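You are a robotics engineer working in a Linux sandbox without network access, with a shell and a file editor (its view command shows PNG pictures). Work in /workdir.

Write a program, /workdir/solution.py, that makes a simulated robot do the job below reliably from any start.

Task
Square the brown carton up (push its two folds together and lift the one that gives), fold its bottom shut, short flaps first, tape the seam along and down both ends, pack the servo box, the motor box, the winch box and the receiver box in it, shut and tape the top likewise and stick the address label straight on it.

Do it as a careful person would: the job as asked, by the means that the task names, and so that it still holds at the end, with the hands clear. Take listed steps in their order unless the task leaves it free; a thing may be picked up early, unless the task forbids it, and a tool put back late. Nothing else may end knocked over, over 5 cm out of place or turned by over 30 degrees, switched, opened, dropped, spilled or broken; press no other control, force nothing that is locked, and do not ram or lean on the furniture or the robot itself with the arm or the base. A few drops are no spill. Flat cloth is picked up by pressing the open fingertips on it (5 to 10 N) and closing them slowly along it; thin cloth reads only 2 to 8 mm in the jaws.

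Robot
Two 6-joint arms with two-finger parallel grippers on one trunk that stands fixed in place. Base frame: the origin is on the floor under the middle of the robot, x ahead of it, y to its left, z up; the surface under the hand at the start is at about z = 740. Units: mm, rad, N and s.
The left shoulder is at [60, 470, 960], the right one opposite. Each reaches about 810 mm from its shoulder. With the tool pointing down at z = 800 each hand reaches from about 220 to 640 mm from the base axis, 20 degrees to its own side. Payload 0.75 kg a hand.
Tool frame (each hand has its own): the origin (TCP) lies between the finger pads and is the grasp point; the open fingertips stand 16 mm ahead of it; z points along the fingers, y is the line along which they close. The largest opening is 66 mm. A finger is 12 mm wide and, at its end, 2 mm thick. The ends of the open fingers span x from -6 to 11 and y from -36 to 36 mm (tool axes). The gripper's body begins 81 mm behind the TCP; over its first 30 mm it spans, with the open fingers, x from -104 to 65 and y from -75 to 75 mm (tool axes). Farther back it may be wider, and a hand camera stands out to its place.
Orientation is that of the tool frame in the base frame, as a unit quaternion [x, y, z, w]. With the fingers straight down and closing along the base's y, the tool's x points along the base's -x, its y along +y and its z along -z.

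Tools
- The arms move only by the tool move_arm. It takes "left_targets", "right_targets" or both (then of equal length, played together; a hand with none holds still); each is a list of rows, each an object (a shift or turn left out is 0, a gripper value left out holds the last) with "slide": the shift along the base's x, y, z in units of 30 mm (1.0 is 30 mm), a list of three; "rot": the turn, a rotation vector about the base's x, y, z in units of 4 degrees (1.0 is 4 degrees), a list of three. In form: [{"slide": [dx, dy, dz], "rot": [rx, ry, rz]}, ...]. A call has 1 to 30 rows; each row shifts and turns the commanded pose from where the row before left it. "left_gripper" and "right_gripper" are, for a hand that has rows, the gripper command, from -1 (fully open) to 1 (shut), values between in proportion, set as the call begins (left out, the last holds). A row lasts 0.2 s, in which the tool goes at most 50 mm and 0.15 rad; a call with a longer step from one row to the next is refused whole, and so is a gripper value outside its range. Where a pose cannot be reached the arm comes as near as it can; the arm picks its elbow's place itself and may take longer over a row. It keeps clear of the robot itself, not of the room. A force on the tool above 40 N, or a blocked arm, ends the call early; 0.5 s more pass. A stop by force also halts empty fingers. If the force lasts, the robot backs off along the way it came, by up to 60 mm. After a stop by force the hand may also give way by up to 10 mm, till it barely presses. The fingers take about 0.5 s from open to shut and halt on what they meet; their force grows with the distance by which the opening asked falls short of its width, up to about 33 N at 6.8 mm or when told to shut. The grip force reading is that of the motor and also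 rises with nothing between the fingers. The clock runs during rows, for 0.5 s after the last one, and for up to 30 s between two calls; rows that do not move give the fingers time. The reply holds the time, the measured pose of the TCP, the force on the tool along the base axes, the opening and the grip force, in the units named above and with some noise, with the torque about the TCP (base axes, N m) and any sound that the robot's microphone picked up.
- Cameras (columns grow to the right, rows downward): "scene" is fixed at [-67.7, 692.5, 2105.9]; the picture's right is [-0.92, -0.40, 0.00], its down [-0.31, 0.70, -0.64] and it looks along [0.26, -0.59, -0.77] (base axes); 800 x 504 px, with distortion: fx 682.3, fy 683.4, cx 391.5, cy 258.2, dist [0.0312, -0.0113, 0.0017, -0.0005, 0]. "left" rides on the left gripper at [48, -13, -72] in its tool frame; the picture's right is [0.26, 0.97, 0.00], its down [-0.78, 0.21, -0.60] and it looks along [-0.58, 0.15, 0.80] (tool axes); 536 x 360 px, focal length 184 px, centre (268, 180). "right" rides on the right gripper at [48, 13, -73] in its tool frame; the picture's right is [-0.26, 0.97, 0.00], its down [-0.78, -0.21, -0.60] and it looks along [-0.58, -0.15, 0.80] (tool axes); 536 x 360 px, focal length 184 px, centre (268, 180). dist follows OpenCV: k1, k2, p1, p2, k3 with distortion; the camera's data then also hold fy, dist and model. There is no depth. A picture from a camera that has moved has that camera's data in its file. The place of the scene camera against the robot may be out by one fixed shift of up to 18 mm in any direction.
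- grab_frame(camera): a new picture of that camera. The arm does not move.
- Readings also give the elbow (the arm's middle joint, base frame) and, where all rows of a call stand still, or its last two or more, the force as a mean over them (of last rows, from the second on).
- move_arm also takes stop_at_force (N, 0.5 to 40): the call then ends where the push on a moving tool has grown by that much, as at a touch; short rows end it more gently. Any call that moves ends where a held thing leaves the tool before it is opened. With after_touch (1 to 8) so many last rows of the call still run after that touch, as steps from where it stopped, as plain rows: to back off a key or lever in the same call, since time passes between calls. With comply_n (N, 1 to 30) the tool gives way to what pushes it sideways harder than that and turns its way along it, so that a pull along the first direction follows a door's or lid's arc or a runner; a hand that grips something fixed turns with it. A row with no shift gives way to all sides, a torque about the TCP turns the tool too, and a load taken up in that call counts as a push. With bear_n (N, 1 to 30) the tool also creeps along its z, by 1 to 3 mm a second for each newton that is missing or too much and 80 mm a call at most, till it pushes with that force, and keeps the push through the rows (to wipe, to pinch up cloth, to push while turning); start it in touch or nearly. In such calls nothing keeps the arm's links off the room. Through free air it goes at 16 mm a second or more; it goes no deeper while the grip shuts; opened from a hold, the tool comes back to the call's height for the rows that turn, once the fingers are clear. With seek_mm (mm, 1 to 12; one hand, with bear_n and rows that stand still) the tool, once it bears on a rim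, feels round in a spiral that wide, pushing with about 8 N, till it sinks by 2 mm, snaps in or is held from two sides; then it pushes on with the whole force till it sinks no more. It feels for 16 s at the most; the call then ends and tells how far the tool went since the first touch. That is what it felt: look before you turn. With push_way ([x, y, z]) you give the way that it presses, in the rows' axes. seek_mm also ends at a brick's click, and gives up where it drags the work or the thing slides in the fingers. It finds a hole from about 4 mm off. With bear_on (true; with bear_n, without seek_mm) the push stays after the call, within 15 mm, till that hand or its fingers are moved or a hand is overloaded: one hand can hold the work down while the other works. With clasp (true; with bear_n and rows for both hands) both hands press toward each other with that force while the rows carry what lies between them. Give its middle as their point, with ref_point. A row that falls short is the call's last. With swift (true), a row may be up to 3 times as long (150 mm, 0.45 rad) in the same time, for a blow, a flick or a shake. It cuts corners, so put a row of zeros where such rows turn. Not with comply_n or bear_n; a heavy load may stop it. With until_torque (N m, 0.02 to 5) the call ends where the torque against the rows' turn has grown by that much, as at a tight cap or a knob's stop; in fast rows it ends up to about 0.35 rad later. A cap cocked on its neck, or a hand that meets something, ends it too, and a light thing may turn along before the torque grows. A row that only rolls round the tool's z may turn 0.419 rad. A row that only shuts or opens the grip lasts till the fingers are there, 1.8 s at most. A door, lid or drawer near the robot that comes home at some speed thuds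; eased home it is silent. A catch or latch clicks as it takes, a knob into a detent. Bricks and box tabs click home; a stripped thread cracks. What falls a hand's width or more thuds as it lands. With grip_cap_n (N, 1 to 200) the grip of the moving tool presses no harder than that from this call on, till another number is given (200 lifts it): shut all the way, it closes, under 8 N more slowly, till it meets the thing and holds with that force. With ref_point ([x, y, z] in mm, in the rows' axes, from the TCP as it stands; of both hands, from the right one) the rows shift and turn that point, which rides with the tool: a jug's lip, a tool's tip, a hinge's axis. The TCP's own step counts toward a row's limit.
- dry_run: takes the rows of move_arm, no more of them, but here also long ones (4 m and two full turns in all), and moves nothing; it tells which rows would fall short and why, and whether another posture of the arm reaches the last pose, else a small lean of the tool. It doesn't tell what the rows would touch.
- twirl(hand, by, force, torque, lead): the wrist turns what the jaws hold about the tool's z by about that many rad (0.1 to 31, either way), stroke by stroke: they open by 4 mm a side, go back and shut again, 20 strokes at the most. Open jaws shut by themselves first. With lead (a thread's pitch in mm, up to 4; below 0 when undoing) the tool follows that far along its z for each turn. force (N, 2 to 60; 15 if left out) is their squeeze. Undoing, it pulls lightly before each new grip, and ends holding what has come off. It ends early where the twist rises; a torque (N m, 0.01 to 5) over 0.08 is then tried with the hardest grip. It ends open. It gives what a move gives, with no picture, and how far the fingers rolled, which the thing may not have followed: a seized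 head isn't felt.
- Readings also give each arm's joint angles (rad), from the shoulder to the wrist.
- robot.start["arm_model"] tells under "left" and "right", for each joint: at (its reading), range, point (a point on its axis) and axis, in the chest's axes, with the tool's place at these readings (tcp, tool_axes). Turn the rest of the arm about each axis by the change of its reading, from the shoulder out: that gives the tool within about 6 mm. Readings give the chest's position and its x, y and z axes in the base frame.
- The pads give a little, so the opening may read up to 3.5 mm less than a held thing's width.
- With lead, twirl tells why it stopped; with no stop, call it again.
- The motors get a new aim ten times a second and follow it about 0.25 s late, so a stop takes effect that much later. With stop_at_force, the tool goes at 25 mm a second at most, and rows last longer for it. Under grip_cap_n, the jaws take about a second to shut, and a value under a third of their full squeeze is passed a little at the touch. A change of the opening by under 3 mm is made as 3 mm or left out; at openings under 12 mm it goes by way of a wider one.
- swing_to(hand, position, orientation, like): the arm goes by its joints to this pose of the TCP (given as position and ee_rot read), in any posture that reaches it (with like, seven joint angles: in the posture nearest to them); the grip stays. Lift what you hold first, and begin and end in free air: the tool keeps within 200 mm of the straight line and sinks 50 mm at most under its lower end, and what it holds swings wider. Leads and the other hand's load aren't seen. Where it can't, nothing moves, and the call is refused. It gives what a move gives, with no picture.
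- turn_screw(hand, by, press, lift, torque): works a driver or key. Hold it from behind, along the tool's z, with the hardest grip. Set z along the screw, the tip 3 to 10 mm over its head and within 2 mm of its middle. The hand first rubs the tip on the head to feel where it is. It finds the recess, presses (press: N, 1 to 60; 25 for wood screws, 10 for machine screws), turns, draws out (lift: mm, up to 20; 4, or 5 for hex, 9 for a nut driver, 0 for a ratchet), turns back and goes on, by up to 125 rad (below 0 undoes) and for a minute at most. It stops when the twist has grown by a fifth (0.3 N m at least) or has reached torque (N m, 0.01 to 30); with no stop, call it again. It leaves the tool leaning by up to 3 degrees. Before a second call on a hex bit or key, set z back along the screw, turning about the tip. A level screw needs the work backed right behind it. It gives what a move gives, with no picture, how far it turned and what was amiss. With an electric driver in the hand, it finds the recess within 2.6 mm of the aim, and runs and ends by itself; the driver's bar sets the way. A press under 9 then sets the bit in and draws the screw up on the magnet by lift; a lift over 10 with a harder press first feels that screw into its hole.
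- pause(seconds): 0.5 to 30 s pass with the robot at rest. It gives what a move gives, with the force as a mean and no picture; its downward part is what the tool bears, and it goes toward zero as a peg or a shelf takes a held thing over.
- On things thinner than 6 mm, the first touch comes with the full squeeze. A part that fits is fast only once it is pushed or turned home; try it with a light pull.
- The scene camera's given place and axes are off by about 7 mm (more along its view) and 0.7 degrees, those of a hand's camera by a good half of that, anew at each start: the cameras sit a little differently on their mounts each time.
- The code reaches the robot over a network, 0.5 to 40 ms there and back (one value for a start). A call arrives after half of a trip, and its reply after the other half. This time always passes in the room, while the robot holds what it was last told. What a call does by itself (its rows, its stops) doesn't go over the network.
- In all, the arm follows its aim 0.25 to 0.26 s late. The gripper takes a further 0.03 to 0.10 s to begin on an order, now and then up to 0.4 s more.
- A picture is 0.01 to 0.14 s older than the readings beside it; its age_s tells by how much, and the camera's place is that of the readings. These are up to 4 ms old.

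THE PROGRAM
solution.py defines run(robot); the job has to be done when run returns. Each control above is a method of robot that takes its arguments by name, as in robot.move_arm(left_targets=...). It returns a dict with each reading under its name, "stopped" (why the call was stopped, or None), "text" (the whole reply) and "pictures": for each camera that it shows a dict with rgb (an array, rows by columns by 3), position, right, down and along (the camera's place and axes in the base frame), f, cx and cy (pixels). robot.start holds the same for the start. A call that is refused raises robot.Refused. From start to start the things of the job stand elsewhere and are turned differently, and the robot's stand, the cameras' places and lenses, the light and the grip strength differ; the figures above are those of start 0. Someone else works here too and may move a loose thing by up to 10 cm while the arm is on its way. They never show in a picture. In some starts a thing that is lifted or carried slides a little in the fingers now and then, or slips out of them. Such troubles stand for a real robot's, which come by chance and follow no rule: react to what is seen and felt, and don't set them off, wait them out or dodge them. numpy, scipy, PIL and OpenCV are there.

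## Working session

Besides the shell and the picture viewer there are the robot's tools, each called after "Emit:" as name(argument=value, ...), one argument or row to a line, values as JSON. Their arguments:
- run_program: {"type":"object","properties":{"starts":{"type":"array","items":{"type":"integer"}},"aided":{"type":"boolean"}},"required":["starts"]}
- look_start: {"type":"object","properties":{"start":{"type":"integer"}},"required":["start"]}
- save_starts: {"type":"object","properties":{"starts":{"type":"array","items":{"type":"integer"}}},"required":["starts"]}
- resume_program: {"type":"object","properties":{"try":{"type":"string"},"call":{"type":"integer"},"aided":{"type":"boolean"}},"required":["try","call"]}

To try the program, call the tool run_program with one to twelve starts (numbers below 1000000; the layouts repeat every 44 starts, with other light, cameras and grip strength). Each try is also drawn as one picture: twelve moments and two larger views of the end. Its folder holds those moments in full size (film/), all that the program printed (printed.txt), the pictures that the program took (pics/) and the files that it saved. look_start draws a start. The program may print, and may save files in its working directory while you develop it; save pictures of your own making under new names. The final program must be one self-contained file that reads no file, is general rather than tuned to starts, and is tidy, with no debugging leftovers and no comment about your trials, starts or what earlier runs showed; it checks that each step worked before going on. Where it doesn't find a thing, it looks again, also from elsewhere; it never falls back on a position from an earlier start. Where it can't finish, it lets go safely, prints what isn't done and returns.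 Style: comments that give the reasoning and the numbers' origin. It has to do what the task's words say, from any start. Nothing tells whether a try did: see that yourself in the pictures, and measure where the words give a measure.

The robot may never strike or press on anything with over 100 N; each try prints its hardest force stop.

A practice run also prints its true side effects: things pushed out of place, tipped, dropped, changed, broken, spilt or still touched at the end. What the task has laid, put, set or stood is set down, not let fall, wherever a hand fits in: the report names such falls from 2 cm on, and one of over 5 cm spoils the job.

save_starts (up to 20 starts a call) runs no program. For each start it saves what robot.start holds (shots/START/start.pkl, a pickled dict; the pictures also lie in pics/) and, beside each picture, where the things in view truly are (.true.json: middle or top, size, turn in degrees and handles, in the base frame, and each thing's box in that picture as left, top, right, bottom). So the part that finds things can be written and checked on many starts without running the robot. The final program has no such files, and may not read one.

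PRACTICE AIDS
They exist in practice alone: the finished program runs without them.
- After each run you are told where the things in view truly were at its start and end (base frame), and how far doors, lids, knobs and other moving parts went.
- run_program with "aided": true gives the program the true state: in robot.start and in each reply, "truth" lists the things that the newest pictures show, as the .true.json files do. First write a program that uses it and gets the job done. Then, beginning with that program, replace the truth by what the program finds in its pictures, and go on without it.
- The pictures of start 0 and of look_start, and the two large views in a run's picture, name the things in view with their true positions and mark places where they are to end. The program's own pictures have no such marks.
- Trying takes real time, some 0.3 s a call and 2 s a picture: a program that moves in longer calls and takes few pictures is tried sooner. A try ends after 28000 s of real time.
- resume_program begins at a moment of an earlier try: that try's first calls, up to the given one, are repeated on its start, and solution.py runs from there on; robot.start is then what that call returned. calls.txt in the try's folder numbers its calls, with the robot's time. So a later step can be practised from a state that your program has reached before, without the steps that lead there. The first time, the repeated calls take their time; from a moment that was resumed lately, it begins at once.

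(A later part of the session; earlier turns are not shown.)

```bash
cd /workdir; cat src/p2_arm.py src/p3_room.py src/lib.py
```

```text
# ---------------------------------------------------------------- moving

class Trouble(Exception):
    """A step cannot be done or did not work."""


# The joints as fitted to their readings: springs that sag under the arm's weight, with a friction
# that lets them trail their aim, the more so the more they carry.
STIFF = vec(215, 215, 215, 80, 165, 80)      # N m a radian
WEIGHTS = vec(9.7, 3.8, 2.7)                 # N at elbow, wrist and tool
FRICTION, LOAD_FRICTION = vec(0.18, 0.69, 0.32, 0.16, 0.25, 0.21) * RAD, 0.41
ROWS = 30                                    # the most in one call
OPEN = 66.0


@lru_cache(maxsize=None)
def hand_balls(width):
    """The gripper as balls (x, y, z, radius) in the tool frame, from its data and its pictures."""
    balls = []
    for s in (1, -1):
        for z, half_x, r, gap in ((14.5, 4, 1.5, 0), (8, 5, 3, 0), (-3, 7, 4.5, 1), (-14, 8, 6.5, 2),
                                  (-27, 10, 9, 3), (-42, 14, 11, 4), (-56, 17, 11, 5), (-70, 14, 11, 5)):
            balls += [(2 + x, s * (width / 2 + gap + r), z, r) for x in (-half_x, half_x)]
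    balls += [(x, y, -91, 13) for x in (-12, 12) for y in np.linspace(-64, 64, 7)]       # rail
    balls += [(52, y, -82, 15) for y in (-12, 12)]                                       # camera
    balls += [(-45, 0, -128, 14)] + [(x, y, z, 17) for x, z in ((-70, -128), (-88, -118)) for y in (-9, 9)]
    balls += [(0, 0, z, 30) for z in (-125, -160, -195)]                                 # wrist
    return np.array(balls, float)


class Arm(Links):
    def __init__(self, hand):
        super().__init__(hand)
        self.told = Links(hand)        # the arm as the robot takes it to be
        self.offset = np.zeros(6)      # true joint angle minus its reading
        self.lag = np.zeros(6)         # aim minus reading, but for the sag
        self.goal = None               # the true pose last asked for
        self.asked = OPEN              # the opening last asked for
        self.load = None               # balls round what it holds, in the tool frame

    def correct(self, errors):
        """Takes in the errors of its six readings (degrees) and of its shoulder's pose."""
        self.offset, self.shoulder = errors[:6] * RAD, self.told.shoulder @ nudge(errors[6:])
        return self

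    def bare(self):
        """The arm as it stands now, without its load."""
        arm = copy(self)
        arm.load = None
        return arm

    def read(self, reply):
        self.q = np.array(reply[self.hand + '_joint angles'])[[0, 1, 3, 4, 5, 6]]
        self.width = reply[self.hand + '_gripper_width']

    @property
    def joints(self):
        return self.q + self.offset

    @property
    def pose(self):
        return self.forward(self.joints)

    def balls(self, q=None):
        """Hand, load and links as balls in the base frame."""
        tool, elbow, wrist = self.chain(self.joints if q is None else q)
        own = hand_balls(round(self.width))
        own = own if self.load is None else np.vstack([own, self.load])
        t = np.linspace(0.1, 1, 7)[:, None]
        links = np.vstack([wrist + t * (elbow - wrist), elbow + t[:5] * (self.shoulder.p - elbow)])
        return np.vstack([np.column_stack([tool(own[:, :3]), own[:, 3]]), np.column_stack([links, [42.0] * len(links)])])

    def sag(self, q):
        """How far the arm's weight takes each joint past its aim."""
        def energy(q):
            tool, elbow, wrist = self.chain(q)
            return WEIGHTS @ (elbow[2], wrist[2], tool.p[2]) / 1000

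        return (energy(q) - np.array([energy(q + 1e-4 * e) for e in np.eye(6)])) / 1e-4 / STIFF

    def lead(self, lag, q):
        """The part of a lag that friction accounts for. A little too small a lead converges; too large a one would hunt."""
        most = 0.9 * (FRICTION + LOAD_FRICTION * np.abs(self.sag(q)))
        return np.clip(lag, -most, most)

    def braced(self, pose, force, standing=False):
        """What to ask of the soft arm so that it is at `pose` while its tips push with `force`.

        While the arm stands, friction carries the load on its three pitch joints.
        """
        q = self.follow(pose, self.joints)
        give = self.jacobian(q) @ force / 1000 / STIFF
        return self.forward(q + give * (vec(1, 0, 0, 1, 0, 1) if standing else 1))


class Body:
    """Both arms, commanded in true poses."""

    def __init__(self, robot):
        self.robot = robot
        self.left, self.right = self.arms = Arm('left'), Arm('right')
        self.take(robot.start)
        for arm in self.arms:
            arm.goal = arm.pose

    def take(self, reply):
        self.reply = reply
        for arm in self.arms:
            arm.read(reply)

    def other(self, arm):
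        return self.right if arm is self.left else self.left

    def play(self, tracks, press=(), unled=(), grips=None, rest=0, **options):
        """Runs one pose or posture a row for each arm in `tracks`; tells why it stopped, or None.

        The aim is raised by the sag, and led by the friction in the way that each joint moves.
        An arm in `press` is meant to be held back by something, so its lag is taken as real. For
        a free arm any lag beyond the friction is a drift or a load, and is made up for.
        """
        count = max(len(t) for t in tracks.values())
        for first in range(0, count, ROWS - rest):
            call, aims = dict(options), {}
            for arm, track in tracks.items():
                q, lag = arm.q, arm.lag
                before = arm.told.forward(q + lag - arm.sag(q))
                rows = []
                for k in range(first, min(first + ROWS - rest, count)):
                    to = track[min(k, len(track) - 1)]
                    arm.goal = to if isinstance(to, Pose) else arm.forward(to)
                    step = (arm.follow(to, q + arm.offset) if isinstance(to, Pose) else to) - arm.offset - q
                    q = q + step
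                    lag = arm.lead(lag + 8 * step, q) * (arm not in unled)
                    aim = arm.told.forward(q + lag - arm.sag(q))
                    slide, rot = aim.p - before.p, turn_of(aim.R @ before.R.T)
                    # A row may go 50 mm and 0.15 rad; what is left over goes into the next one.
                    part = min(1, 49 / (np.linalg.norm(slide) + 1e-9), 0.147 / (np.linalg.norm(rot) + 1e-9))
                    before = before.toward(aim, part)
                    rows.append({'slide': (part * slide / 30).tolist(), 'rot': (part * rot / (4 * RAD)).tolist()})
                aims[arm] = arm.told.follow(before, q)
                call[arm.hand + '_targets'] = rows + [{'slide': [0, 0, 0]}] * rest
            for arm, width in (grips or {}).items():
                arm.asked = width
                call[arm.hand + '_gripper'] = float(np.clip(1 - 2 * width / OPEN, -1, 1))
            self.take(self.robot.move_arm(**call))
            stopped = self.reply['stopped']
            for arm, aim in aims.items():
                lag = aim - arm.q + arm.sag(arm.q)
                arm.lag = lag if arm in press else arm.lead(lag, arm.q)
                if stopped:      # the robot then aims at where it is
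                    arm.goal, arm.lag = arm.pose, arm.sag(arm.q)
            if stopped:
                return stopped
        return None

    def move(self, paths, step=30.0, **options):
        """Straight pieces through the given poses, the arms keeping time with each other."""
        tracks = {arm: [] for arm in paths}
        at = {arm: arm.goal if arm in options.get('press', ()) else arm.pose for arm in paths}
        for k in range(max(len(p) for p in paths.values())):
            to = {arm: path[min(k, len(path) - 1)] for arm, path in paths.items()}
            gaps = [at[arm].gap(to[arm]) for arm in paths]
            n = int(np.ceil(max(1, *[max(d / step, a / min(0.12, step / 150)) for d, a in gaps])))
            for arm in paths:
                tracks[arm] += [at[arm].toward(to[arm], (i + 1) / n) for i in range(n)]
            at = to
        return self.play(tracks, **options)

    def go(self, arm, *path, within=None, **options):
        """Moves one arm; with `within` it then corrects till it is that near (mm)."""
        stopped = self.move({arm: path}, **options)
        for _ in range(4 if within else 0):
            d, a = arm.pose.gap(path[-1])
            if stopped or (d < within and a < within / 150):
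                break
            stopped = self.move({arm: [path[-1]]})
        return stopped

    def carry(self, arm, path, within=2, **options):
        """Moves a hand that holds something."""
        if self.go(arm, *path, within=within, **options):
            raise Trouble('the %s hand was stopped or lost its hold' % arm.hand)

    def push(self, arm, path, **options):
        """Moves one arm against something that holds it back."""
        if self.move({arm: path}, press=[arm], **options):
            raise Trouble('the %s hand was stopped' % arm.hand)

    def turn_wrist_over(self, arm):
        """Next to a straight wrist the tool's poses do not tell its two rolls apart, so this goes by the joints."""
        q = arm.q * vec(1, 1, 1, 1, -1, 1)
        to = arm.told.forward(q)
        self.take(self.robot.swing_to(hand=arm.hand, position=to.p.tolist(), like=np.insert(q, 2, 0).tolist(),
                                      orientation=Rot.from_matrix(to.R).as_quat().tolist()))
        arm.goal, arm.lag = arm.pose, q - arm.q + arm.sag(arm.q)
        if np.abs(q - arm.q).max() > 0.2:
            raise Trouble('the %s wrist does not turn over' % arm.hand)

    def hands(self, widths, **options):
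        """Sets the openings while the arms stand still."""
        call = {}
        for arm, width in widths.items():
            if width != arm.asked or options:
                arm.asked = width
                call[arm.hand + '_targets'] = [{'slide': [0, 0, 0]}] * 3
                call[arm.hand + '_gripper'] = float(np.clip(1 - 2 * width / OPEN, -1, 1))
        if call:
            self.take(self.robot.move_arm(**call, **options))

    def grip(self, arm, width, **options):
        self.hands({arm: width}, **options)
        return arm.width

# ---------------------------------------------------------------- what is in the way

class Block:
    """A box: pose of its middle and its half sizes."""

    def __init__(self, pose, size):
        self.pose, self.half = pose, np.asarray(size, float) / 2


def span(pose, low, high):
    """The block between two corners given in `pose`."""
    low, high = np.asarray(low, float), np.asarray(high, float)
    return Block(pose @ Pose((low + high) / 2), np.abs(high - low))


class Blocks:
    """Many blocks, asked at once."""

    def __init__(self, blocks):
        self.R = np.array([b.pose.R for b in blocks])
        self.p = np.array([b.pose.p @ b.pose.R for b in blocks])[:, None]
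        self.half = np.array([b.half for b in blocks])[:, None]

    def clearance(self, balls):
        d = np.abs(balls[:, :3] @ self.R - self.p) - self.half
        return (np.sqrt((np.maximum(d, 0) ** 2).sum(-1)) + np.minimum(d.max(-1), 0) - balls[:, 3]).min()


def apart(a, b):
    return (np.linalg.norm(a[:, None, :3] - b[None, :, :3], axis=2) - a[:, None, 3] - b[None, :, 3]).min()


# ---------------------------------------------------------------- the carton

# Sizes between the creases, measured on the pictures. The carton's frame has its origin in the
# middle of the front wall's outer face; x runs from the bottom to the top, y along the wall to the
# left, z toward the back wall. Lying flat or squared up, its axes are about the robot's.
LONG, WIDE, HIGH, FLAP, CARD = 240.0, 170.0, 101.0, 85.0, 4.0
WALLS = ('front', 'left', 'back', 'right')


class Carton:
    """Its pose, the angle between front and left wall, and how far each flap is folded in."""

    def __init__(self, pose, shear=np.pi / 2, folds=None):
        self.pose, self.shear, self.folds = pose, shear, dict(folds or {})

    @staticmethod
    def standing(place, yaw, up, shear=np.pi / 2, folds=None):
        """On the table with the end `up` uppermost; at yaw 0 its left wall is on the left."""
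        way = 1 if up == 'bottom' else -1
        foot = HIGH / 2 + (FLAP if up == 'bottom' else CARD)
        R = rz(yaw) @ ry(way * np.pi / 2)
        return Carton(placed(Carton(Pose(), shear).middle + X * way * foot, R, vec(*place[:2], TABLE)), shear, folds)

    @property
    def middle(self):
        return self.pose([0, -WIDE / 2 * np.cos(self.shear), WIDE / 2 * np.sin(self.shear) + CARD / 2])

    @property
    def yaw(self):
        return np.arctan2(-self.pose.R[0, 1], self.pose.R[1, 1])

    @property
    def up(self):
        """The end that is uppermost, or None while it lies."""
        return None if abs(self.pose.R[2, 0]) < 0.7 else 'top' if self.pose.R[2, 0] > 0 else 'bottom'

    def swing_to(self, yaw):
        """The least turn to a yaw; the carton looks the same from the front and from behind."""
        return (yaw - self.yaw + np.pi / 2) % np.pi - np.pi / 2

    def near(self, place, yaw, mm, degrees):
        return np.linalg.norm(self.middle[:2] - place) < mm and abs(self.swing_to(yaw)) < degrees * RAD

    def moved(self, motion):
        return Carton(motion @ self.pose, self.shear, self.folds)

    def sheared(self, shear):
        """Lying, it keeps its lower wall; standing, its middle."""
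        other = Carton(self.pose, shear, self.folds)
        return other.moved(Pose(self.middle - other.middle)) if self.up else other

    @property
    def rim(self):
        """The middle of a standing carton's upper rim; x runs along the seam, away from the left arm."""
        along = self.pose.R[:, 1] * np.sign(self.pose.R[:, 1] @ vec(0.6, -0.8, 0))
        return Pose(self.middle + Z * HIGH / 2, frame(Z, x=along))

    def folded(self, folds):
        return Carton(self.pose, self.shear, {**self.folds, **folds})

    def plates(self):
        """Walls and flaps as name: (pose, length, height).

        A plate's y runs along its crease from the pose's origin, x away from it, z into the carton.
        """
        up = vec(0, -np.cos(self.shear), np.sin(self.shear)) * WIDE
        corners = [vec(0, -LONG / 2, CARD / 2), vec(0, LONG / 2, CARD / 2)]
        corners += [corners[1] + up, corners[0] + up]
        plates = {}
        for k, wall in enumerate(WALLS):
            a, b = corners[k], corners[(k + 1) % 4]
            length, short = (WIDE, True) if k % 2 else (LONG, False)
            along = (b - a) / length
            middle = self.pose @ Pose((a + b) / 2, np.column_stack([X, along, vec(0, -along[2], along[1])]))
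            plates[wall] = middle @ Pose((-HIGH / 2, 0, 0)), length, HIGH
            for end, R in (('top', np.eye(3)), ('bottom', rz(np.pi))):
                crease = Pose(R[:, 0] * (HIGH / 2 - CARD * short), R @ ry(-self.folds.get((wall, end), 0.0)))
                plates[wall, end] = middle @ crease, length - 5, FLAP
        return plates

    def plate(self, name):
        return self.plates()[name][0]

    @property
    def upper_flaps(self):
        """In the order of folding: the short ones on the left and right, then the long ones at the rim's +y and -y."""
        inward, R = {wall: self.plate(wall).R[:, 2] for wall in WALLS}, self.rim.R
        return [(max(WALLS, key=lambda wall: inward[wall] @ way), self.up) for way in (R[:, 0], -R[:, 0], -R[:, 1], R[:, 1])]

    @property
    def loose_flaps(self):
        """The upper flaps that no other one lies on."""
        flaps = self.upper_flaps if self.up else []
        return flaps[2:] if any(self.fold(flap) > 40 for flap in flaps[2:]) else flaps

    def fold(self, flap):
        """In degrees."""
        return self.folds.get(flap, 0) / RAD

    def blocks(self, without=()):
        return [span(pose, (0, -length / 2, -CARD / 2), (height, length / 2, CARD / 2))
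                for name, (pose, length, height) in self.plates().items() if name not in without]
# development loader and harness: all parts in one namespace
import glob as _g, os as _o, pickle, time, sys, re as _re, copy as _copy, traceback
SRC=_o.environ.get('SRC','/workdir/src')
for _f in sorted(_g.glob(SRC+'/p[0-9]*.py')):
    exec(compile(open(_f).read(), _f, 'exec'), globals())
np.set_printoptions(precision=1, suppress=True, linewidth=170)
def I(v): return str(np.round(v).astype(int).tolist()).replace(' ','')
def load(f): return pickle.load(open(f,'rb'))
def loads(f):
    with open(f,'rb') as h:
        while True:
            try: yield pickle.load(h)
            except EOFError: return
_print=print
TR={}; FRESH={}; LOG=[None]
def log(*a):
    if LOG[0]: print(*a,file=LOG[0],flush=True)
    else: print(*a,flush=True)
class Spy:
    """counts calls, keeps the truth, logs odd lines"""
    def __init__(s,robot,n=0): s.r=robot; s.n=n; s.start=robot.start; s.Refused=robot.Refused; s.t=0; s.see(robot.start)
    def see(s,r):
        new={t['name']:t for t in r.get('truth',[])}; FRESH.update(new); TR.update(new); s.t=r.get('time_s',s.t)
    def __getattr__(s,k):
        def f(**a):
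            s.n+=1; s.args=a
            if k!='grab_frame' and s.looked: FRESH.clear()
            s.looked=k=='grab_frame'; r=getattr(s.r,k)(**a); s.see(r)
            if k!='grab_frame':
                for l in r.get('text','').split('\n'):
                    if l.startswith('stopped'): l=l[:95]+' L%s R%s'%(I(r['left_wrist_force']),I(r['right_wrist_force']))
                    if l.strip() and not l.startswith(('left','right','chest','time_s','stops so far')): log(f'   >>{s.n}',l[:200])
            else:
                for p in r['pictures'].values(): p['call']=s.n
            return r
        return f
    looked=False
TNAME={'board':'goods board','feeder':'address label','label':'address label','tape gun':'red tape gun'}
def tfit(T):
    W={n.split()[2]:t for n,t in T.items() if n.endswith('wall')}
    th=[t['now'] if w!='back' else 180-t['now'] for w,t in W.items()]
    if not th: return None
    th=th[0]*RAD
    folds={(w,e):TR.get(f'brown carton {w} {e} flap',{'now':0})['now']*RAD for w in WALLS for e in ('top','bottom')}
    pl=Carton(Pose(),th,folds).plates(); A=[];B=[]
    for n,t in T.items():
        k=n.split()[2:]
        if n=='brown carton': key='front'
        elif n.endswith('wall'): key=k[0]
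        elif n.endswith('flap'): key=(k[0],k[1])
        else: continue
        p,l,h=pl[key]; A.append(p([h/2,0,0])); B.append(t['centre'])
    A=np.array(A);B=np.array(B,float)
    if th<10*RAD and 'brown carton' in TR: return Carton(tpose(TR['brown carton'],740),th,folds)
    if len(A)<4: return None
    R=Rot.align_vectors(B-B.mean(0),A-A.mean(0))[0].as_matrix()
    return Carton(Pose(B.mean(0)-R@A.mean(0),R),th,folds)
def tpose(t,z=None):
    c=np.array(t['centre'],float)
    if z is not None: c[2]=z
    return Pose(c,rz((t['yaw']+90*('gun' not in t['name']))*RAD))
def cs(c): return f"{(c.up or 'l')[0]}{I(c.middle)} y{c.yaw/RAD:.0f} W{c.shear/RAD:.0f} "+' '.join(f'{k[0][0]}{k[1][0]}{v/RAD:.0f}' for k,v in c.folds.items() if abs(v)>4*RAD and not(c.up and k[1]!=c.up and v>1.3))
def state(job,name):
    if name=='carton':
        c=job.carton; t=tfit(FRESH); s=cs(c)
        if t:
            s+=f' | err{I(c.middle-t.middle-job.gauge)} y{-c.swing_to(t.yaw)/RAD:.0f} W{(c.shear-t.shear)/RAD:.0f} '+' '.join(f'{k[0][0]}{k[1][0]}={v/RAD:.0f}' for k,v in t.folds.items() if abs(v-c.folds.get(k,0))>7*RAD and f'brown carton {k[0]} {k[1]} flap' in FRESH)
            if t.up!=c.up or max(np.abs(t.pose.R[2]))<.998: s+=' TILT'+str(t.pose.R[2].round(2))
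        return s
    p=job.pose(name); s=f'{I(p.p)} y{p.yaw/RAD:.0f}'; t=FRESH.get(TNAME.get(name,name))
    if name in job.held: h=job.held[name][1]; s+=f' held{I(h.p)}'+(I(turn_of(h.R@gun_grip(0).R)/RAD) if 'gun' in name else '')
    if t: s+=f" | err{I(p.p-t['centre']-job.gauge)} y{((p.yaw-tpose(t).yaw)/RAD+90)%180-90:.0f}"
    return s
def unlean(R):
    z=R[:,2]; az=np.arctan2(z[1],z[0])/RAD; t=np.arccos(np.clip(-z[2],-1,1))/RAD; M=lean(az,t,0).T@R
    return round(az),round(t),round(np.arctan2(M[1,0],M[0,0])/RAD)
def frozen(job):
    b=job.body; r,rep=b.robot,b.reply; b.robot=b.reply=None; d=pickle.dumps(job); b.robot,b.reply=r,rep; return d
REC=[None]; PEEK=set(); PEEK_CAMS=['scene']; PEEK_ROWS=[30]
def record(*a):
    if REC[0]: pickle.dump(a,REC[0]); REC[0].flush()
def wrap(owner,name,make):
    if owner: setattr(owner,name,make(getattr(owner,name)))
    else: globals()[name]=make(globals()[name])
Job.gauge=np.zeros(3)
def instrument():
    def view(f):
        def g(eyes,name,pic,arms):
            v=f(eyes,name,pic,arms); v.call=pic.get('call'); v.name=name
            record('shot',v.call,name,dict(pic,rgb=cv2.imencode('.png',pic['rgb'])[1]),arms,dict(FRESH)); return v
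        return g
    wrap(Eyes,'view',view)
    def seeing(tag):
        def make(f):
            def g(job,name,views,*a):
                record(tag,job.body.robot.n,name,[v.call for v in views],a,frozen(job),dict(FRESH)); t=time.process_time(); m=f(job,name,views,*a)
                log(f"  {job.body.robot.n} {tag} {name.split()[-1 if 'gun' in name else 0]} {''.join(v.name[0] for v in views)} {m.shown:.0f}/{m.part*100:.0f}%/{m.doubt:.1f}{'' if m.sure else '!'}",state(job,name),*[f'{time.process_time()-t:.0f}s']*(tag=='hunt')); return m
            return g
        return make
    wrap(Job,'track',seeing('track')); wrap(Job,'hunt',seeing('hunt'))
    def enter(f):
        def g(job,p):
            if p.room<6 or min(map(p.arm.slack,p.path))<15: log('    ',p.arm.hand,'room',round(p.room),unlean(p.path[0].R),'slack',round(min(map(p.arm.slack,p.path))),'q5',round(p.posture[4],1))
            return f(job,p)
        return g
    wrap(Job,'enter',enter)
    def take(f):
        def g(b,reply):
            pre=[(a.q.copy(),a.lag.copy()) for a in b.arms] if hasattr(b.left,'q') else None; f(b,reply); r=b.robot
            if pre and hasattr(r,'args'):
                record('call',r.n,r.args,{k:v for k,v in reply.items() if k not in('pictures','truth')},{a.hand:(*p,a.q.copy(),a.goal,a.pose,a.follow(a.goal,a.joints)-a.offset) for a,p in zip(b.arms,pre)},[(x.name,x.lineno) for x in traceback.extract_stack() if 'p8_' in x.filename])
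                if PEEK and any(x.name in PEEK for x in traceback.extract_stack()) and not any(x.name in('travel','look') for x in traceback.extract_stack()):
                    n=r.n; FRESH.clear()
                    for c in PEEK_CAMS: b.job.eyes.view(*b.job.eyes.shoot(c))
                    t=tfit(FRESH)
                    if t: log(f'     peek {n}',cs(t),'TILT'+str(t.pose.R[2].round(2)) if max(np.abs(t.pose.R[2]))<.999 else '')
        return g
    wrap(Body,'take',take)
    def step(n):
        def make(f):
            def g(job,*a):
                r=job.body.robot; log(f'{r.n} t{r.t:.0f} {n}',*[x if isinstance(x,(str,int)) else I(x) if isinstance(x,np.ndarray) else '' for x in a]); record('ck',r.n,n,frozen(job),dict(TR))
                globals()['ROWS']=PEEK_ROWS[0] if n in PEEK else 30
                try: return f(job,*a)
                except Trouble as e:
                    if not hasattr(e,'told'): e.told=1; log(f'  !!{r.n} {n}:',repr(e),'line',[x.lineno for x in traceback.extract_tb(e.__traceback__) if 'p8_' in x.filename])
                    raise
            return g
        return make
    for n in 'crack_carton open_carton tip_up square_up draw_square crease_short shift_carton fold_shorts fold_first_long fold_second_long hold_seam take_gun run_tape put_back tape_holds slide_shut lay_down pack_box take_label stick_label'.split(): wrap(None,n,step(n))
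def rundir(run): return (_g.glob(f'/workdir/runs/{run}')+_g.glob(f'/workdir/runs/{run.replace("/","_start")}')+_g.glob(f'/workdir/runs/{run}_*'))[0]
class Rec:
    '''a run's records, for work offline'''
    def __init__(s,run):
        s.all=list(loads(rundir(run)+'/rec.pkl')); s.shots={r[1]:r for r in s.all if r[0]=='shot'}; s.seen=[r for r in s.all if r[0] in('track','hunt')]
    def shot(s,n):
        _,_,name,pic,arms,_=s.shots[n]; return name,dict(pic,rgb=cv2.imdecode(pic['rgb'],1)),arms
    def at(s,n,k=0):
        '''job, name, views of the k-th track/hunt record at call n'''
        r=[r for r in s.seen if r[1]==n][k]; job=pickle.loads(r[5]); FRESH.clear(); FRESH.update(r[6])
        for m,x in s.shots.items():
            if m<=n: TR.update(x[5])
        return job,r[2],s.views(job,r[3])
    def views(s,job,calls):
        vs=[job.eyes.view(*s.shot(c)) for c in calls]
        for v,c in zip(vs,calls): v.call=c; v.name=s.shots[c][2]
        return vs
def restore(robot,run,n):
    ck=[r for r in loads(rundir(run)+'/rec.pkl') if r[0]=='ck' and r[1]==n][0]
    job=pickle.loads(ck[3]); TR.update(ck[4]); job.body.robot=Spy(robot,n); return job
def drive(robot,first=0,last=99,resume=None,before=None):
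    globals()['print']=lambda *a,**k:_print(*a,**{'file':LOG[0],**k})
    LOG[0]=open('log.txt','w'); REC[0]=open('rec.pkl','wb'); instrument(); t0=time.time()
    try:
        if resume: job=restore(robot,*resume)
        else:
            job=Job(Spy(robot)); job.begin(); t=TR.get('brown carton')
            if t: job.gauge=(job.carton.pose.p-t['centre'])*(1,1,0)
            log('gauge',I(job.gauge),*[n.split()[0][:2]+state(job,n).replace(' ','') for n in job.places])
        job.body.job=job
        if before: before(job)
        for k,(what,nxt) in list(enumerate(STAGES))[first:last]:
            record('ck',job.body.robot.n,what,frozen(job),dict(TR)); log(f'== {job.body.robot.n} stage {k} {what}'); pursue(job,nxt)
        park(job); end='DONE'
    except Exception as e:
        end='FAILED '+repr(e)[:80]; log(traceback.format_exc(limit=-4) if not isinstance(e,Trouble) else '')
    log(end,f'{(time.time()-t0)/60:.0f} min cpu {time.process_time():.0f}'); _print(end)
exec(compile(open('/workdir/src/dv.py').read(),'dv','exec'),globals())
```

```bash
cd /workdir; python lg.py 095/2 140 240 -a | cut -c1-170
```

```text
##### 095_start2
 153 slr 316/73%/1.7! b[392,-155,876] y50 W93 lb-5 bb-8 rb34 | err[3,-2,-5] y-1 W1 lb=-13
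 153 hunt slr 308/75%/0.9! b[390,-154,876] y51 W93 lb-7 bb-7 rt-5 rb34 | err[2,-1,-5] y-1 W1 3s
 153 slr 350/89%/1.4 b[390,-153,876] y51 W92 lb-16 bb-6 rt-6 rb34 | err[1,0,-5] y0 W0
153 crease_short
     peek 154 b[393,-154,879] y51 W92 lb-13 rb38
 160 slr 281/93%/1.3 b[387,-153,876] y51 W92 lb-15 bb-6 rt-5 rb36 | err[-1,0,-3] y0 W0
     peek 161 b[394,-154,878] y51 W92 lb81 rb38
     peek 163 b[393,-154,878] y51 W92 lb40 rb38
 170 slr 331/88%/1.3 b[391,-158,876] y52 W90 lb42 bb-5 rb16 | err[-2,-1,-1] y0 W1
170 fold_shorts
     peek 171 b[397,-158,876] y52 W89 lb39 rb17
 181 slr 363/92%/1.3 b[392,-160,876] y52 W89 lb39 bb-6 rb16 | err[-1,-3,-1] y0 W-0
     peek 182 b[397,-158,876] y52 W89 lb39 rb17
     peek 184 b[380,-167,876] y48 W92 ft5 lb82 bb-4 rb81
     peek 186 b[380,-165,876] y47 W92 lb85 bb-4 rb104
     peek 188 b[379,-164,876] y47 W92 lb86 bb-4 rb105
 192 slr 269/87%/1.7 b[376,-164,876] y47 W92 lb86 bb-5 rb96 | err[1,0,-1] y0 W0 rb=105
192 fold_first_long
     peek 193 b[379,-164,876] y47 W92 lb86 bb-4 rb105
 201 slr 241/87%/1.7 b[376,-165,876] y47 W92 lb87 bb-5 rb100 | err[1,-1,-1] y0 W-0
     peek 202 b[379,-165,876] y47 W92 lb86 rb106
     peek 204 b[366,-168,876] y53 W90 lb73 rb107
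     peek 206 b[359,-177,876] y60 W88 lb50 rb107
     peek 208 b[357,-180,876] y61 W88 lb50 rb107
     peek 210 b[355,-186,876] y63 W88 lb50 rb107
     peek 212 b[354,-186,876] y63 W88 lb50 rb108
     peek 214 b[354,-186,876] y64 W88 lb50 rb64
 218 slr 259/56%/2.7! b[376,-165,876] y47 W92 lb90 bb90 rb90 | err[26,21,-1] y-17 W4 lb=50 bb=-1 rb=64
 218 hunt slr 311/94%/1.1 b[351,-186,876] y63 W89 lb67 rb129 | err[2,-1,-1] y-1 W1 lb=50 rb=64 1s
 218 slr 313/95%/1.5 b[350,-186,876] y63 W88 lb67 rb61 | err[1,-1,-1] y-1 W0 lb=50
Once more, as a flap has not stayed down.
 222 slr 342/95%/1.5 b[351,-186,876] y63 W88 fb-4 lb66 rb62 | err[2,-1,-1] y-1 W1 lb=50
222 shift_carton [392,-160]
 228 slr 403/96%/1.4 b[350,-186,876] y63 W88 lb51 rb62 | err[0,-1,-1] y0 W0
 238 slr 428/93%/1.3 b[382,-166,876] y56 W87 lb52 rb62 | err[-1,1,-1] y0 W-0
238 shift_carton [392,-160]
```

```bash
cd /workdir; python cl.py 095/2 170 222 | cut -c1-200; cat cl.py
```

```text
171 fold_sho:313  | R3 at[437,-222,1059] e[1,1,4] dq[-1,1,-8,1,3,-4] F[-2,-3,-7] w66
173 fold_sho:323  | R25 at[446,-227,1052] e[0,1,0] dq[1,0,0,0,-1,-1] F[-12,-6,-5] w66
174 short_pu:293  | L16 at[287,-95,1014] e[2,-1,3] dq[-1,1,-6,0,3,-3] F[-4,16,-3] w0
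175 short_pu:293  | L1 at[285,-95,1013] e[-1,-1,2] dq[1,1,-6,3,3,-2] F[2,-5,4] w0
176 short_pu:293  | L1 at[285,-93,1007] e[-1,1,-4] dq[1,1,4,0,-1,6] F[3,-16,3] w0
177 short_pu:293  | L1 at[287,-93,1009] e[1,1,-2] dq[-1,1,2,-3,0,6] F[0,1,-6] w0
178 short_pu:293  | L1 at[286,-95,1012] e[1,-1,1] dq[0,1,-4,2,2,-6] F[0,1,-6] w0
182 fold_sho:324  | R4 at[456,-237,1012] e[0,-1,0] dq[-2,0,0,4,0,1] F[2,2,4] w66
184 fold_sho:325  | L25 at[317,-125,943] e[-3,-3,8] dq[3,-5,-4,-1,1,-4] F[0,-5,7] w0 | R25 at[374,-208,950] e[4,2,10] dq[-1,-10,-6,-2,-3,-5] F[12,11,9] w66
186 fold_sho:326  | R8 at[363,-198,921] e[-1,-1,-1] dq[1,-2,4,-2,0,4] F[3,1,7] w66
188 leave_sh:300  | L13 at[234,-59,992] e[-1,1,-10] dq[1,6,7,-2,-3,5] F[3,-16,-2] w0
193 fold_fir:344  | L3 at[233,-57,991] e[-2,3,-11] dq[1,5,9,2,-1,2] F[1,-7,-3] w66
195 fold_fir:345  | L26 at[425,7,980] e[2,2,0] dq[-3,2,-3,-2,4,-1] F[2,-2,5] w66
196 fold_fir:345  | L1 at[424,7,976] e[1,1,-4] dq[-3,2,5,5,-2,-1] F[12,-7,1] w66
197 fold_fir:345  | L1 at[422,5,977] e[-1,-1,-3] dq[1,1,3,0,-2,0] F[0,0,-6] w66
198 fold_fir:345  | L1 at[423,5,981] e[0,0,1] dq[0,1,-5,-2,3,4] F[-1,1,-6] w66
202 fold_fir:347  | L6 at[402,-21,985] e[4,2,1] dq[-4,-1,0,0,-3,-1] F[2,3,-5] w66
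204 fold_fir:347  | L4 at[387,-37,975] e[0,-1,2] dq[0,-1,1,2,-3,3] F[-5,9,1] w66
206 fold_fir:347  | L3 at[378,-45,960] e[-1,-1,3] dq[1,-2,0,2,-2,2] F[3,0,4] w66
208 fold_fir:347  | L3 at[374,-48,942] e[-1,-1,0] dq[1,-1,3,4,-3,-3] F[4,0,5] w66
210 fold_fir:348  | L6 at[370,-55,917] e[-2,-3,0] dq[3,4,-7,0,3,1] F[3,1,6] w66
212 fold_fir:349 bear_n=14 bear_on=True | L12 at[369,-55,874] e[-3,-4,-43] dq[3,33,36,68,-54,-101] F[0,-1,4] w66
214 fold_fir:352  | R10 at[358,-198,1055] e[-2,-1,-3] dq[0,-1,6,3,-1,4] F[0,-1,-7] w56
219  | L8 at[376,-12,948] e[-1,3,-17] dq[0,9,13,-1,-8,-4] F[0,-1,-7] w66
# cl.py run from to [hand]: the recorded moves
import sys; sys.path.insert(0,'src'); from lib import *
R=Rec(sys.argv[1]); lo,hi=map(int,sys.argv[2:4])
for r in R.all:
    if r[0]=='call' and lo<=r[1]<=hi:
        _,n,a,rep,H,st=r; s=f"{n} {st[-1][0][:8]}:{st[-1][1]}" if st else f'{n}'
        s+=' '+' '.join(f'{k}={v}' for k,v in a.items() if k in('bear_n','bear_on','clasp'))
        for h in SIDE:
            if (h+'_targets' in a or a.get('hand')==h) and h[0] in (sys.argv[4:]+['lr'])[0]:
                q0,lag,q1,goal,pose,qd=H[h]
                s+=f" | {h[0].upper()}{len(a.get(h+'_targets',[]))} at{I(pose.p)} e{I(pose.p-goal.p)} dq{I((q1-qd)/RAD*10)} F{I(rep[h+'_wrist_force'])} w{rep[h+'_gripper_width']:.0f}"
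        print(s+(' STOP' if rep['stopped'] else ''))
```

```bash
cd /workdir; grep -n "def fold_shorts" -A 28 old/src_093/p8_steps.py; cat src/p4_plan.py; grep -n "SIZES = " -A4 src/*.py; cat mk.sh; cat ed.py
```

```text
258:def fold_shorts(job):
259-    """Pushes the short flaps against each other, and leaves the right jaws as a wedge between their edges.
260-
261-    Every flap springs back when let go, and the carton slides at a touch. So each push has a
262-    counter-push, and each flap is held till the next one lies on it.
263-    """
264-    body, left, right = job.body, job.left, job.right
265-    K, shorts = job.carton.rim, job.carton.upper_flaps[:2]
266-    body.hands({left: 0, right: OPEN})
267-    # The line is as far from the first long flap as the hand's camera allows.
268-    line, paths = -9, []
269-    for tilt in (0, 15, 25):
270-        def pose(angle, point, finger):
271-            R = K.R @ rx(tilt * max(0, 1 - angle / 60) * RAD) @ frame(-Z, x=-Y)
272-            return placed(TIP + Y * finger, R, K(point))
273-        paths.append([pose(0, on_short(1, 0, r, line, 30), -34) for r in (110, 68)]
274-                     + [pose(a, on_short(1, a, 68 + a / 15, line), -34) for a in FOLDS]
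275-                     + [pose(90, (x, line, z), 0) for x, z in ((3, -6), (0, -15), (0, -23))])
276-    pushes = [[placed(TIP, R, K(on_short(-1, 0, 64, line, 45)))] + [placed(TIP, R, K(on_short(-1, a, 64 - a / 7, line))) for a in FOLDS]
277-              for R in leans((0, -12, -25), (45, 55, 65, 72), (0, 90, 180, 270), K.R)]
278-    wedge, push = job.confirm('carton', job.reach(right, paths), job.reach(left, pushes, job.room() + job.carton.blocks(shorts)))
279-    body.go(right, wedge[1], step=12, within=2)
280-    body.move({left: push[1:], right: wedge[2:-3]}, step=7)
281-    body.go(right, *wedge[-3:], step=5)
282-    retreat(body, left, K.R @ vec(-15, 0, 20), K.R @ vec(-90, 0, 40), step=14)
283-    job.carton = job.carton.folded({flap: np.pi / 2 for flap in shorts})
284-
285-
286-@patient

# ---------------------------------------------------------------- finding a way

def between(poses, step=25.0):
    """The poses with more of them put in between."""
    out = [poses[0]]
    for a, b in zip(poses, poses[1:]):
        d, angle = a.gap(b)
        n = int(np.ceil(max(1, d / step, angle * 200 / step)))
        out += [a.toward(b, (i + 1) / n) for i in range(n)]
    return out


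class Space:
    """How clear an arm's postures are of the things, the table and the other arm."""

    def __init__(self, body, arm, blocks):
        self.arm, self.other = arm, body.other(arm).balls()
        self.blocks = Blocks(list(blocks) + [span(Pose(), (-400, -1200, 600), (1400, 1200, TABLE))]
                             + [span(Pose(), (-400, -700, 600), (175, 700, 820))]
                             + [span(a.shoulder, (-100, -75, -250), (60, 75, -70)) for a in body.arms])

    def room(self, q):
        balls = self.arm.balls(q)
        return min(self.blocks.clearance(balls), apart(balls, self.other) - 10)

    def free(self, a, b, need):
        """Whether the straight way in the joints keeps the clearance that `need` asks for."""
        n = int(np.abs(b - a) @ REACH / 18) + 2
        steps = (a + t * (b - a) for t in np.random.default_rng(0).permutation(np.linspace(0, 1, n)))
        return all(self.room(q) >= need(q) for q in steps)

    def way(self, a, b, margin):
        """Postures from a to b. Near ends that are tight themselves the margin is eased."""
        ends = [(q, self.room(q) - 1.5) for q in (a, b)]

        def need(q):
            return min([margin] + [r + 0.08 * max(0, np.abs(q - e) @ REACH - 30) for e, r in ends])

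        rng = np.random.default_rng(1)
        trees = [[(a, None)], [(b, None)]]
        path = [a, b] if self.free(a, b, need) else None
        for k in range(2500):
            if path:
                break
            mine, theirs = trees[k % 2], trees[1 - k % 2]
            aim = mine[rng.integers(len(mine))][0] + rng.normal(size=6) * rng.choice([25, 60, 130]) / REACH
            if k % 3 == 0:
                here = self.arm.forward(mine[-1][0])
                aim = self.arm.follow(here.shifted(Z * rng.uniform(20, 120) - here.R[:, 2] * rng.uniform(0, 60)), mine[-1][0])
            near = min(mine, key=lambda node: np.abs(node[0] - aim) @ REACH)
            if joint_room(aim) < 0.1 or aim[4] * np.sign(a[4]) < 0.25 or not self.free(near[0], aim, need):
                continue
            mine.append((aim, near))
            meet = min(theirs, key=lambda node: np.abs(node[0] - aim) @ REACH)
            if self.free(aim, meet[0], need):
                halves = [[], []]
                for half, node in zip(halves, (mine[-1], meet)):
                    while node:
                        half.append(node[0])
                        node = node[1]
                path = (halves[0][::-1] + halves[1])[::1 if k % 2 == 0 else -1]
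        if not path:
            raise Trouble('the %s arm finds no free way' % self.arm.hand)
        short = [0]
        while short[-1] < len(path) - 1:
            i = short[-1]
            short.append(next(j for j in range(len(path) - 1, i, -1)
                              if j == i + 1 or self.free(path[i], path[j], need)))
        return [path[i] for i in short]

    def gate(self, a, b, margin):
        """A posture between a and b with room to swing the wrist through straight."""
        level = a[4] / (a[4] - b[4])
        for lift in (0, 0.25, 0.5):
            for t in sorted(np.linspace(0, 1, 7), key=lambda t: abs(t - level)):
                ends = [a + t * (b - a) - vec(0, lift, 0, 0, 0, 0) for _ in range(2)]
                ends[0][4], ends[1][4] = 0.35 * np.sign(a[4]), 0.35 * np.sign(b[4])
                if joint_room(ends[0]) > 0.1 and self.free(*ends, lambda q: margin + 10):
                    return ends[0]
        raise Trouble('the %s arm has no room to turn its wrist over' % self.arm.hand)


# About how far the hand's parts go, in mm, for a radian of each joint.
REACH = vec(550, 550, 450, 180, 250, 110)


def swing(body, arm, way, step=35.0):
    """Moves the arm through these postures, straight in its joints."""
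    track = []
    for a, b in zip(way, way[1:]):
        poses = [arm.forward(a + t * (b - a)) for t in np.linspace(0, 1, 9)]
        d, angle = np.max([p.gap(n) for p, n in zip(poses, poses[1:])], axis=0) * 8
        n = int(np.ceil(max(1, d / step, angle * 280 / step, np.abs(b - a).max() * 250 / step)))
        track += [a + (b - a) * (i + 1) / n for i in range(n)]
    if body.play({arm: track + track[-1:]}):
        raise Trouble('the %s arm met something on its way' % arm.hand)


def retreat(body, arm, *shifts, step=18.0):
    """Takes the fingertips away by these steps. Where the wrist would come straight or to a stop, it is kept stiff."""
    way = [arm.joints]
    for shift in shifts:
        n = int(np.linalg.norm(shift) / 20) + 1
        for _ in range(n):
            before = way[-1]
            aim = arm.forward(before).shifted(shift / n)
            q = arm.follow(aim, before)
            if (q[4] * np.sign(before[4]) < min(0.3, abs(before[4])) or joint_room(q) < min(0.08, joint_room(before))
                    or arm.slack(aim) < 8):
                q = before.copy()
                for _ in range(5):
                    J = arm.jacobian(q)[:3]
                    q[:3] += np.linalg.solve(J @ J.T + 900 * np.eye(3), J @ (aim(TIP) - arm.forward(q)(TIP)))
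            way.append(q)
    swing(body, arm, way, step + 3)


def travel(body, arm, goal, blocks, margin=22.0, within=None, step=35.0):
    """Takes the arm round the things to a posture, or to a pose in the nearest posture."""
    if isinstance(goal, Pose):
        choice = arm.postures(goal)
        if not choice:
            raise Trouble('the %s arm cannot reach its place' % arm.hand)
        goal = min(choice, key=lambda q: np.abs(q - arm.joints) @ REACH)
    space = Space(body, arm, blocks)
    if arm.joints[4] * goal[4] < 0:
        swing(body, arm, space.way(arm.joints, space.gate(arm.joints, goal, margin), margin), step)
        body.turn_wrist_over(arm)
    swing(body, arm, space.way(arm.joints, goal, margin), step)
    if within:
        end = arm.forward(goal)
        if max(np.multiply(arm.pose.gap(end), (1, 150))) > within:
            body.go(arm, end, within=within)


Plan = namedtuple('Plan', 'arm path posture room')


def choose(body, arm, options, blocks, work=(), beyond=(), enough=15.0, step=30.0):
    """The best of several lists of poses, with the posture to begin it in and its clearance.

    `blocks` must be kept clear of all along; `work` is what the fingers are meant to touch, so only
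    the rest of the hand must keep clear of it, and only in the first two poses. Poses `beyond`
    the path's end need only be within reach.
    """
    space = Space(body, arm, blocks)
    work = Blocks(work) if work else None
    best = None
    for poses in options:
        for q in arm.postures(poses[0]):
            dense = between(poses, step)
            track = arm.traced(q, dense)
            if not track or not arm.traced(track[-1], between([poses[-1], *beyond], step)):
                continue
            # Soft joints track badly at full stretch, next to a stop and with a straight wrist.
            score = -np.abs(q - arm.joints) @ REACH / 700
            score -= max(0, 35 - min(arm.slack(p) for p in poses)) / 4
            score -= max(0, 0.3 - min(joint_room(t) for t in track)) * 25
            score -= max(0, 0.4 - min(abs(t[4]) for t in track)) * 50
            room = enough
            for k, t in enumerate(track):
                if best and score + room < best[0]:
                    break
                balls = arm.balls(t)
                body_balls = balls[balls[:, 3] > 6]
                room = min(room, space.blocks.clearance(body_balls), apart(balls, space.other) - 5)
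                if work and k <= len(between(poses[:2], step)) - 1:
                    room = min(room, work.clearance(balls[balls[:, 3] > 11.5]))
            if not best or score + room > best[0]:
                best = score + room, Plan(arm, poses, q, room)
    if not best:
        raise Trouble('the %s arm has no posture for its next step' % arm.hand)
    return best[1]


def possible(plan, cases):
    """What `plan` gives for those cases that it can deal with."""
    found = []
    for case in cases:
        try:
            found.append(plan(case))
        except Trouble as trouble:
            last = trouble
    if not found:
        raise last
    return found
src/p6_things.py:21:SIZES = {'servo box': (48, 66, 32), 'motor box': (44, 68, 40), 'winch box': (46, 64, 36), 'receiver box': (44, 60, 24),
src/p6_things.py-22-         'board': (190, 200, 9), 'label': (114, 76, 0.5)}
src/p6_things.py-23-SHAPES = {name: [centred(SIZES[name], paint)] for name, paint in {**GOODS, 'board': 'wood', 'label': 'white'}.items()}
src/p6_things.py-24-# The feeder, in the frame of the label that lies on it.
src/p6_things.py-25-SHAPES['feeder'] = SHAPES['label'] + [cuboid((-33, -60, -75), (85, 60, -1), 'dark')]
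# mk.sh first,last starts... : the mock on two cores, only what is odd
st=$1; shift; f(){ ST=$st python mock.py "$@" 2>&1 | awk '/^[0-9]+ t[0-9]+ /{step=$3; next} /^ *[0-9]+ (track|hunt)|^Once/{next} {gsub(/  +/," "); sub(/!![0-9]+ [a-z_]+:/,"!!"); l=(/DONE|FAILED/ ? $0 : "   " step ":" $0); if(l!=p) print l; p=l}'; }
h=$(($#/2)); f "${@:1:h}" > /tmp/a & f "${@:h+1}" > /tmp/b; wait; cat /tmp/a /tmp/b | cut -c1-130
# sub(file, old, new): exact, unique replacement; between(file, start, end, new): replace from start up to (not including) end
def sub(f,a,b):
    f='/workdir/src/'+[x for x in __import__('os').listdir('/workdir/src') if x.startswith(f) and x.endswith('.py')][0]; s=open(f).read()
    assert s.count(a)==1,(f,s.count(a),a[:60]); open(f,'w').write(s.replace(a,b))
def cut(f,a,z,b):
    f='/workdir/src/'+[x for x in __import__('os').listdir('/workdir/src') if x.startswith(f) and x.endswith('.py')][0]; s=open(f).read()
    assert s.count(a)==1,(f,s.count(a),a[:60]); i=s.index(a); j=s.index(z,i+1) if z else len(s); open(f,'w').write(s[:i]+b+s[j:])
```

```bash
cd /workdir; cat src/p1_geom.py | sed -n 1,190p; cat src/dv.py
```

```text
from collections import Counter, namedtuple
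from copy import copy
from functools import lru_cache, partial
from itertools import product

import numpy as np
import cv2
from scipy.spatial import ConvexHull
from scipy.spatial.transform import Rotation as Rot

# ---------------------------------------------------------------- geometry

TABLE = 740.0
X, Y, Z = np.eye(3)
RAD = np.pi / 180


def vec(*a):
    return np.array(a, float)


def unit(v):
    v = np.asarray(v, float)
    return v / np.linalg.norm(v)


def rx(a):
    c, s = np.cos(a), np.sin(a)
    return np.array([[1, 0, 0], [0, c, -s], [0, s, c]])


def ry(a):
    c, s = np.cos(a), np.sin(a)
    return np.array([[c, 0, s], [0, 1, 0], [-s, 0, c]])


def rz(a):
    c, s = np.cos(a), np.sin(a)
    return np.array([[c, -s, 0], [s, c, 0], [0, 0, 1]])


def turn(w):
    return cv2.Rodrigues(np.asarray(w, float))[0]


def turn_of(R):
    return Rot.from_matrix(R).as_rotvec()


def frame(z, x=None, y=None):
    """Axes with z as given and x (or y) as near as can be to the hint."""
    z = unit(z)
    if x is not None:
        x = unit(x - z * np.dot(x, z))
        return np.column_stack([x, np.cross(z, x), z])
    y = unit(y - z * np.dot(y, z))
    return np.column_stack([np.cross(y, z), y, z])


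class Pose:
    """A rigid placement: pose @ pose composes, pose(points) carries points over."""

    def __init__(self, p=(0, 0, 0), R=None):
        self.p = np.array(p, float)
        self.R = np.eye(3) if R is None else np.array(R, float)

    def __call__(self, points):
        return np.asarray(points, float) @ self.R.T + self.p

    def __matmul__(self, other):
        return Pose(self(other.p), self.R @ other.R)

    def inv(self):
        return Pose(-self.R.T @ self.p, self.R.T)

    def local(self, points):
        return (np.asarray(points, float) - self.p) @ self.R

    def shifted(self, d):
        return Pose(self.p + d, self.R)

    def toward(self, other, t):
        return Pose(self.p + t * (other.p - self.p), turn(t * turn_of(other.R @ self.R.T)) @ self.R)

    def gap(self, other):
        return np.linalg.norm(other.p - self.p), np.linalg.norm(turn_of(other.R @ self.R.T))

    @property
    def yaw(self):
        return np.arctan2(self.R[1, 0], self.R[0, 0])


def nudge(x):
    """A small motion from three shifts in mm and three turns in degrees."""
    return Pose(x[:3], turn(x[3:6] * RAD))


def placed(point, R, at):
    """The pose with axes R whose own point `point` lies at `at`."""
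    return Pose(np.asarray(at, float) - R @ np.asarray(point, float), R)


DOWN = frame(-Z, x=-X)
TIP = vec(2, 0, 16)     # the middle between the fingertips, in the tool frame


def lean(toward, tilt, roll):
    """Tool axes: tilted from straight down toward a bearing, in degrees. Roll 0 has the camera below."""
    return rz(toward * RAD) @ ry(-tilt * RAD) @ DOWN @ rz(roll * RAD)


def leans(towards, tilts, rolls, axes=np.eye(3)):
    return [axes @ lean(*angles) for angles in product(towards, tilts, rolls)]

# ---------------------------------------------------------------- the arms' kinematics

SIDE = {'left': 1, 'right': -1}
# Links and joint ranges as in robot.start["arm_model"], without its fixed third joint. The first
# joint ends where dry_run has the arm meet the body.
UPPER, FORE, HAND = vec(60, 0, 300), 300.0, 200.0
Q_LOW = vec(-3.054, -1.815, 0.035, -3.054, -1.832, -3.054)
Q_HIGH = vec(1.91, 1.221, 3.106, 3.054, 2.199, 3.054)


def joint_room(q):
    return min((q - Q_LOW).min(), (Q_HIGH - q).min())


class Links:
    """How an arm's six joint angles place its tool; the left arm mirrors the right."""

    def __init__(self, hand, error=Pose()):
        self.hand, self.side = hand, SIDE[hand]
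        self.shoulder = Pose((60, 470 * self.side, 960)) @ error

    def chain(self, q):
        """Tool pose, elbow and wrist."""
        m = -self.side
        R = self.shoulder.R @ rz(m * q[0]) @ ry(q[1])
        elbow = self.shoulder.p + R @ UPPER
        R = R @ ry(q[2])
        wrist = elbow + R[:, 2] * FORE
        R = R @ rz(m * q[3]) @ ry(q[4]) @ rz(m * q[5])
        return Pose(wrist + R[:, 2] * HAND, R), elbow, wrist

    def forward(self, q):
        return self.chain(q)[0]

    def slack(self, pose):
        """By how many mm the arm is short of full stretch at a tool pose."""
        return np.linalg.norm(UPPER) + FORE - np.linalg.norm(pose.p - pose.R[:, 2] * HAND - self.shoulder.p)

    def inverse(self, pose):
        """Both wrist postures for a tool pose."""
        m = -self.side
        d = self.shoulder.local(pose.p - pose.R[:, 2] * HAND)
        upper, r = np.linalg.norm(UPPER), np.linalg.norm(d)
        bend = np.arccos(np.clip((r * r - upper ** 2 - FORE ** 2) / (2 * upper * FORE), -1, 1))
        crank = np.arctan2(UPPER[0], UPPER[2])
        yaw = np.arctan2(d[1], d[0])
        q2 = (np.arctan2(np.hypot(d[0], d[1]), d[2]) - crank
              - np.arctan2(FORE * np.sin(bend), upper + FORE * np.cos(bend)))
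        M = (self.shoulder.R @ rz(yaw) @ ry(q2 + bend + crank)).T @ pose.R
        return [vec(m * yaw, q2, bend + crank, m * np.arctan2(s * M[1, 2], s * M[0, 2]),
                    s * np.arccos(np.clip(M[2, 2], -1, 1)), m * np.arctan2(s * M[2, 1], -s * M[2, 0]))
                for s in (1, -1)]

    def follow(self, pose, near):
        """The posture for a pose that lies next to `near`, with the rolls unwrapped."""
        both = [near + (q - near + np.pi) % (2 * np.pi) - np.pi for q in self.inverse(pose)]
        return min(both, key=lambda q: np.abs(q - near).sum())

    def postures(self, pose):
        """The postures that reach a pose with some room to the joints' stops."""
        return [q for q in self.inverse(pose) if joint_room(q) > 0.1] if self.slack(pose) > 4 else []

    def traced(self, q, poses):
        """The postures along poses, starting next to q; None if the arm cannot follow them."""
        track = []
        for pose in poses:
            before, q = q, self.follow(pose, q)
            if self.slack(pose) < 3 or joint_room(q) < 0.06 or (track and np.abs(q - before).max() > 0.9):
                return None
            track.append(q)
        return track

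    def jacobian(self, q):
        """How the fingertips move (mm) for a radian of each joint."""
        here = self.forward(q)(TIP)
        return np.array([self.forward(q + 1e-4 * e)(TIP) - here for e in np.eye(6)]) / 1e-4
# drawing helpers for development
def draw(view,things,sought=None,scale=2,width=1.5,crop=None,tag=''):
    rgb=view.image@np.linalg.inv(CHANNELS).T; im=np.clip(rgb*120,0,255)[:,:,::-1].astype('u1').copy()
    im[view.clear==0]=im[view.clear==0]*0.8+vec(40,0,20)
    im=cv2.resize(im,None,fx=scale,fy=scale,interpolation=cv2.INTER_CUBIC)
    e=Edges(view,things,sought or things,5); miss,trust=e.match(np.zeros(len(e.at)),width)
    for a,t,pl in zip(e.at,trust,e.plain):
        c=((255,255,0) if pl else (0,255,0)) if t>.25 else ((255,0,255) if pl else (0,0,255))
        cv2.circle(im,tuple((((a+.5)*scale-.5)*16).astype(int)),14,c,-1,cv2.LINE_AA,4)
    if crop:
        m=(np.median(e.at,0) if len(e.at) else view.centre)*scale; H,W=im.shape[:2]
        x=int(np.clip(m[0]-crop[0]/2,0,max(0,W-crop[0]))); y=int(np.clip(m[1]-crop[1]/2,0,max(0,H-crop[1]))); im=im[y:y+crop[1],x:x+crop[0]].copy()
    cv2.putText(im,str(tag),(4,14),0,.5,(0,255,255)); return im
def sheet(ims,cols,out='v/a.png'):
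    H=max(m.shape[0] for m in ims);W=max(m.shape[1] for m in ims); O=np.zeros(((len(ims)+cols-1)//cols*H,cols*W,3),'u1')
    for i,m in enumerate(ims): O[i//cols*H:i//cols*H+m.shape[0],i%cols*W:i%cols*W+m.shape[1]]=m
    cv2.imwrite(out if out.startswith('/') else '/workdir/'+out,O)
```

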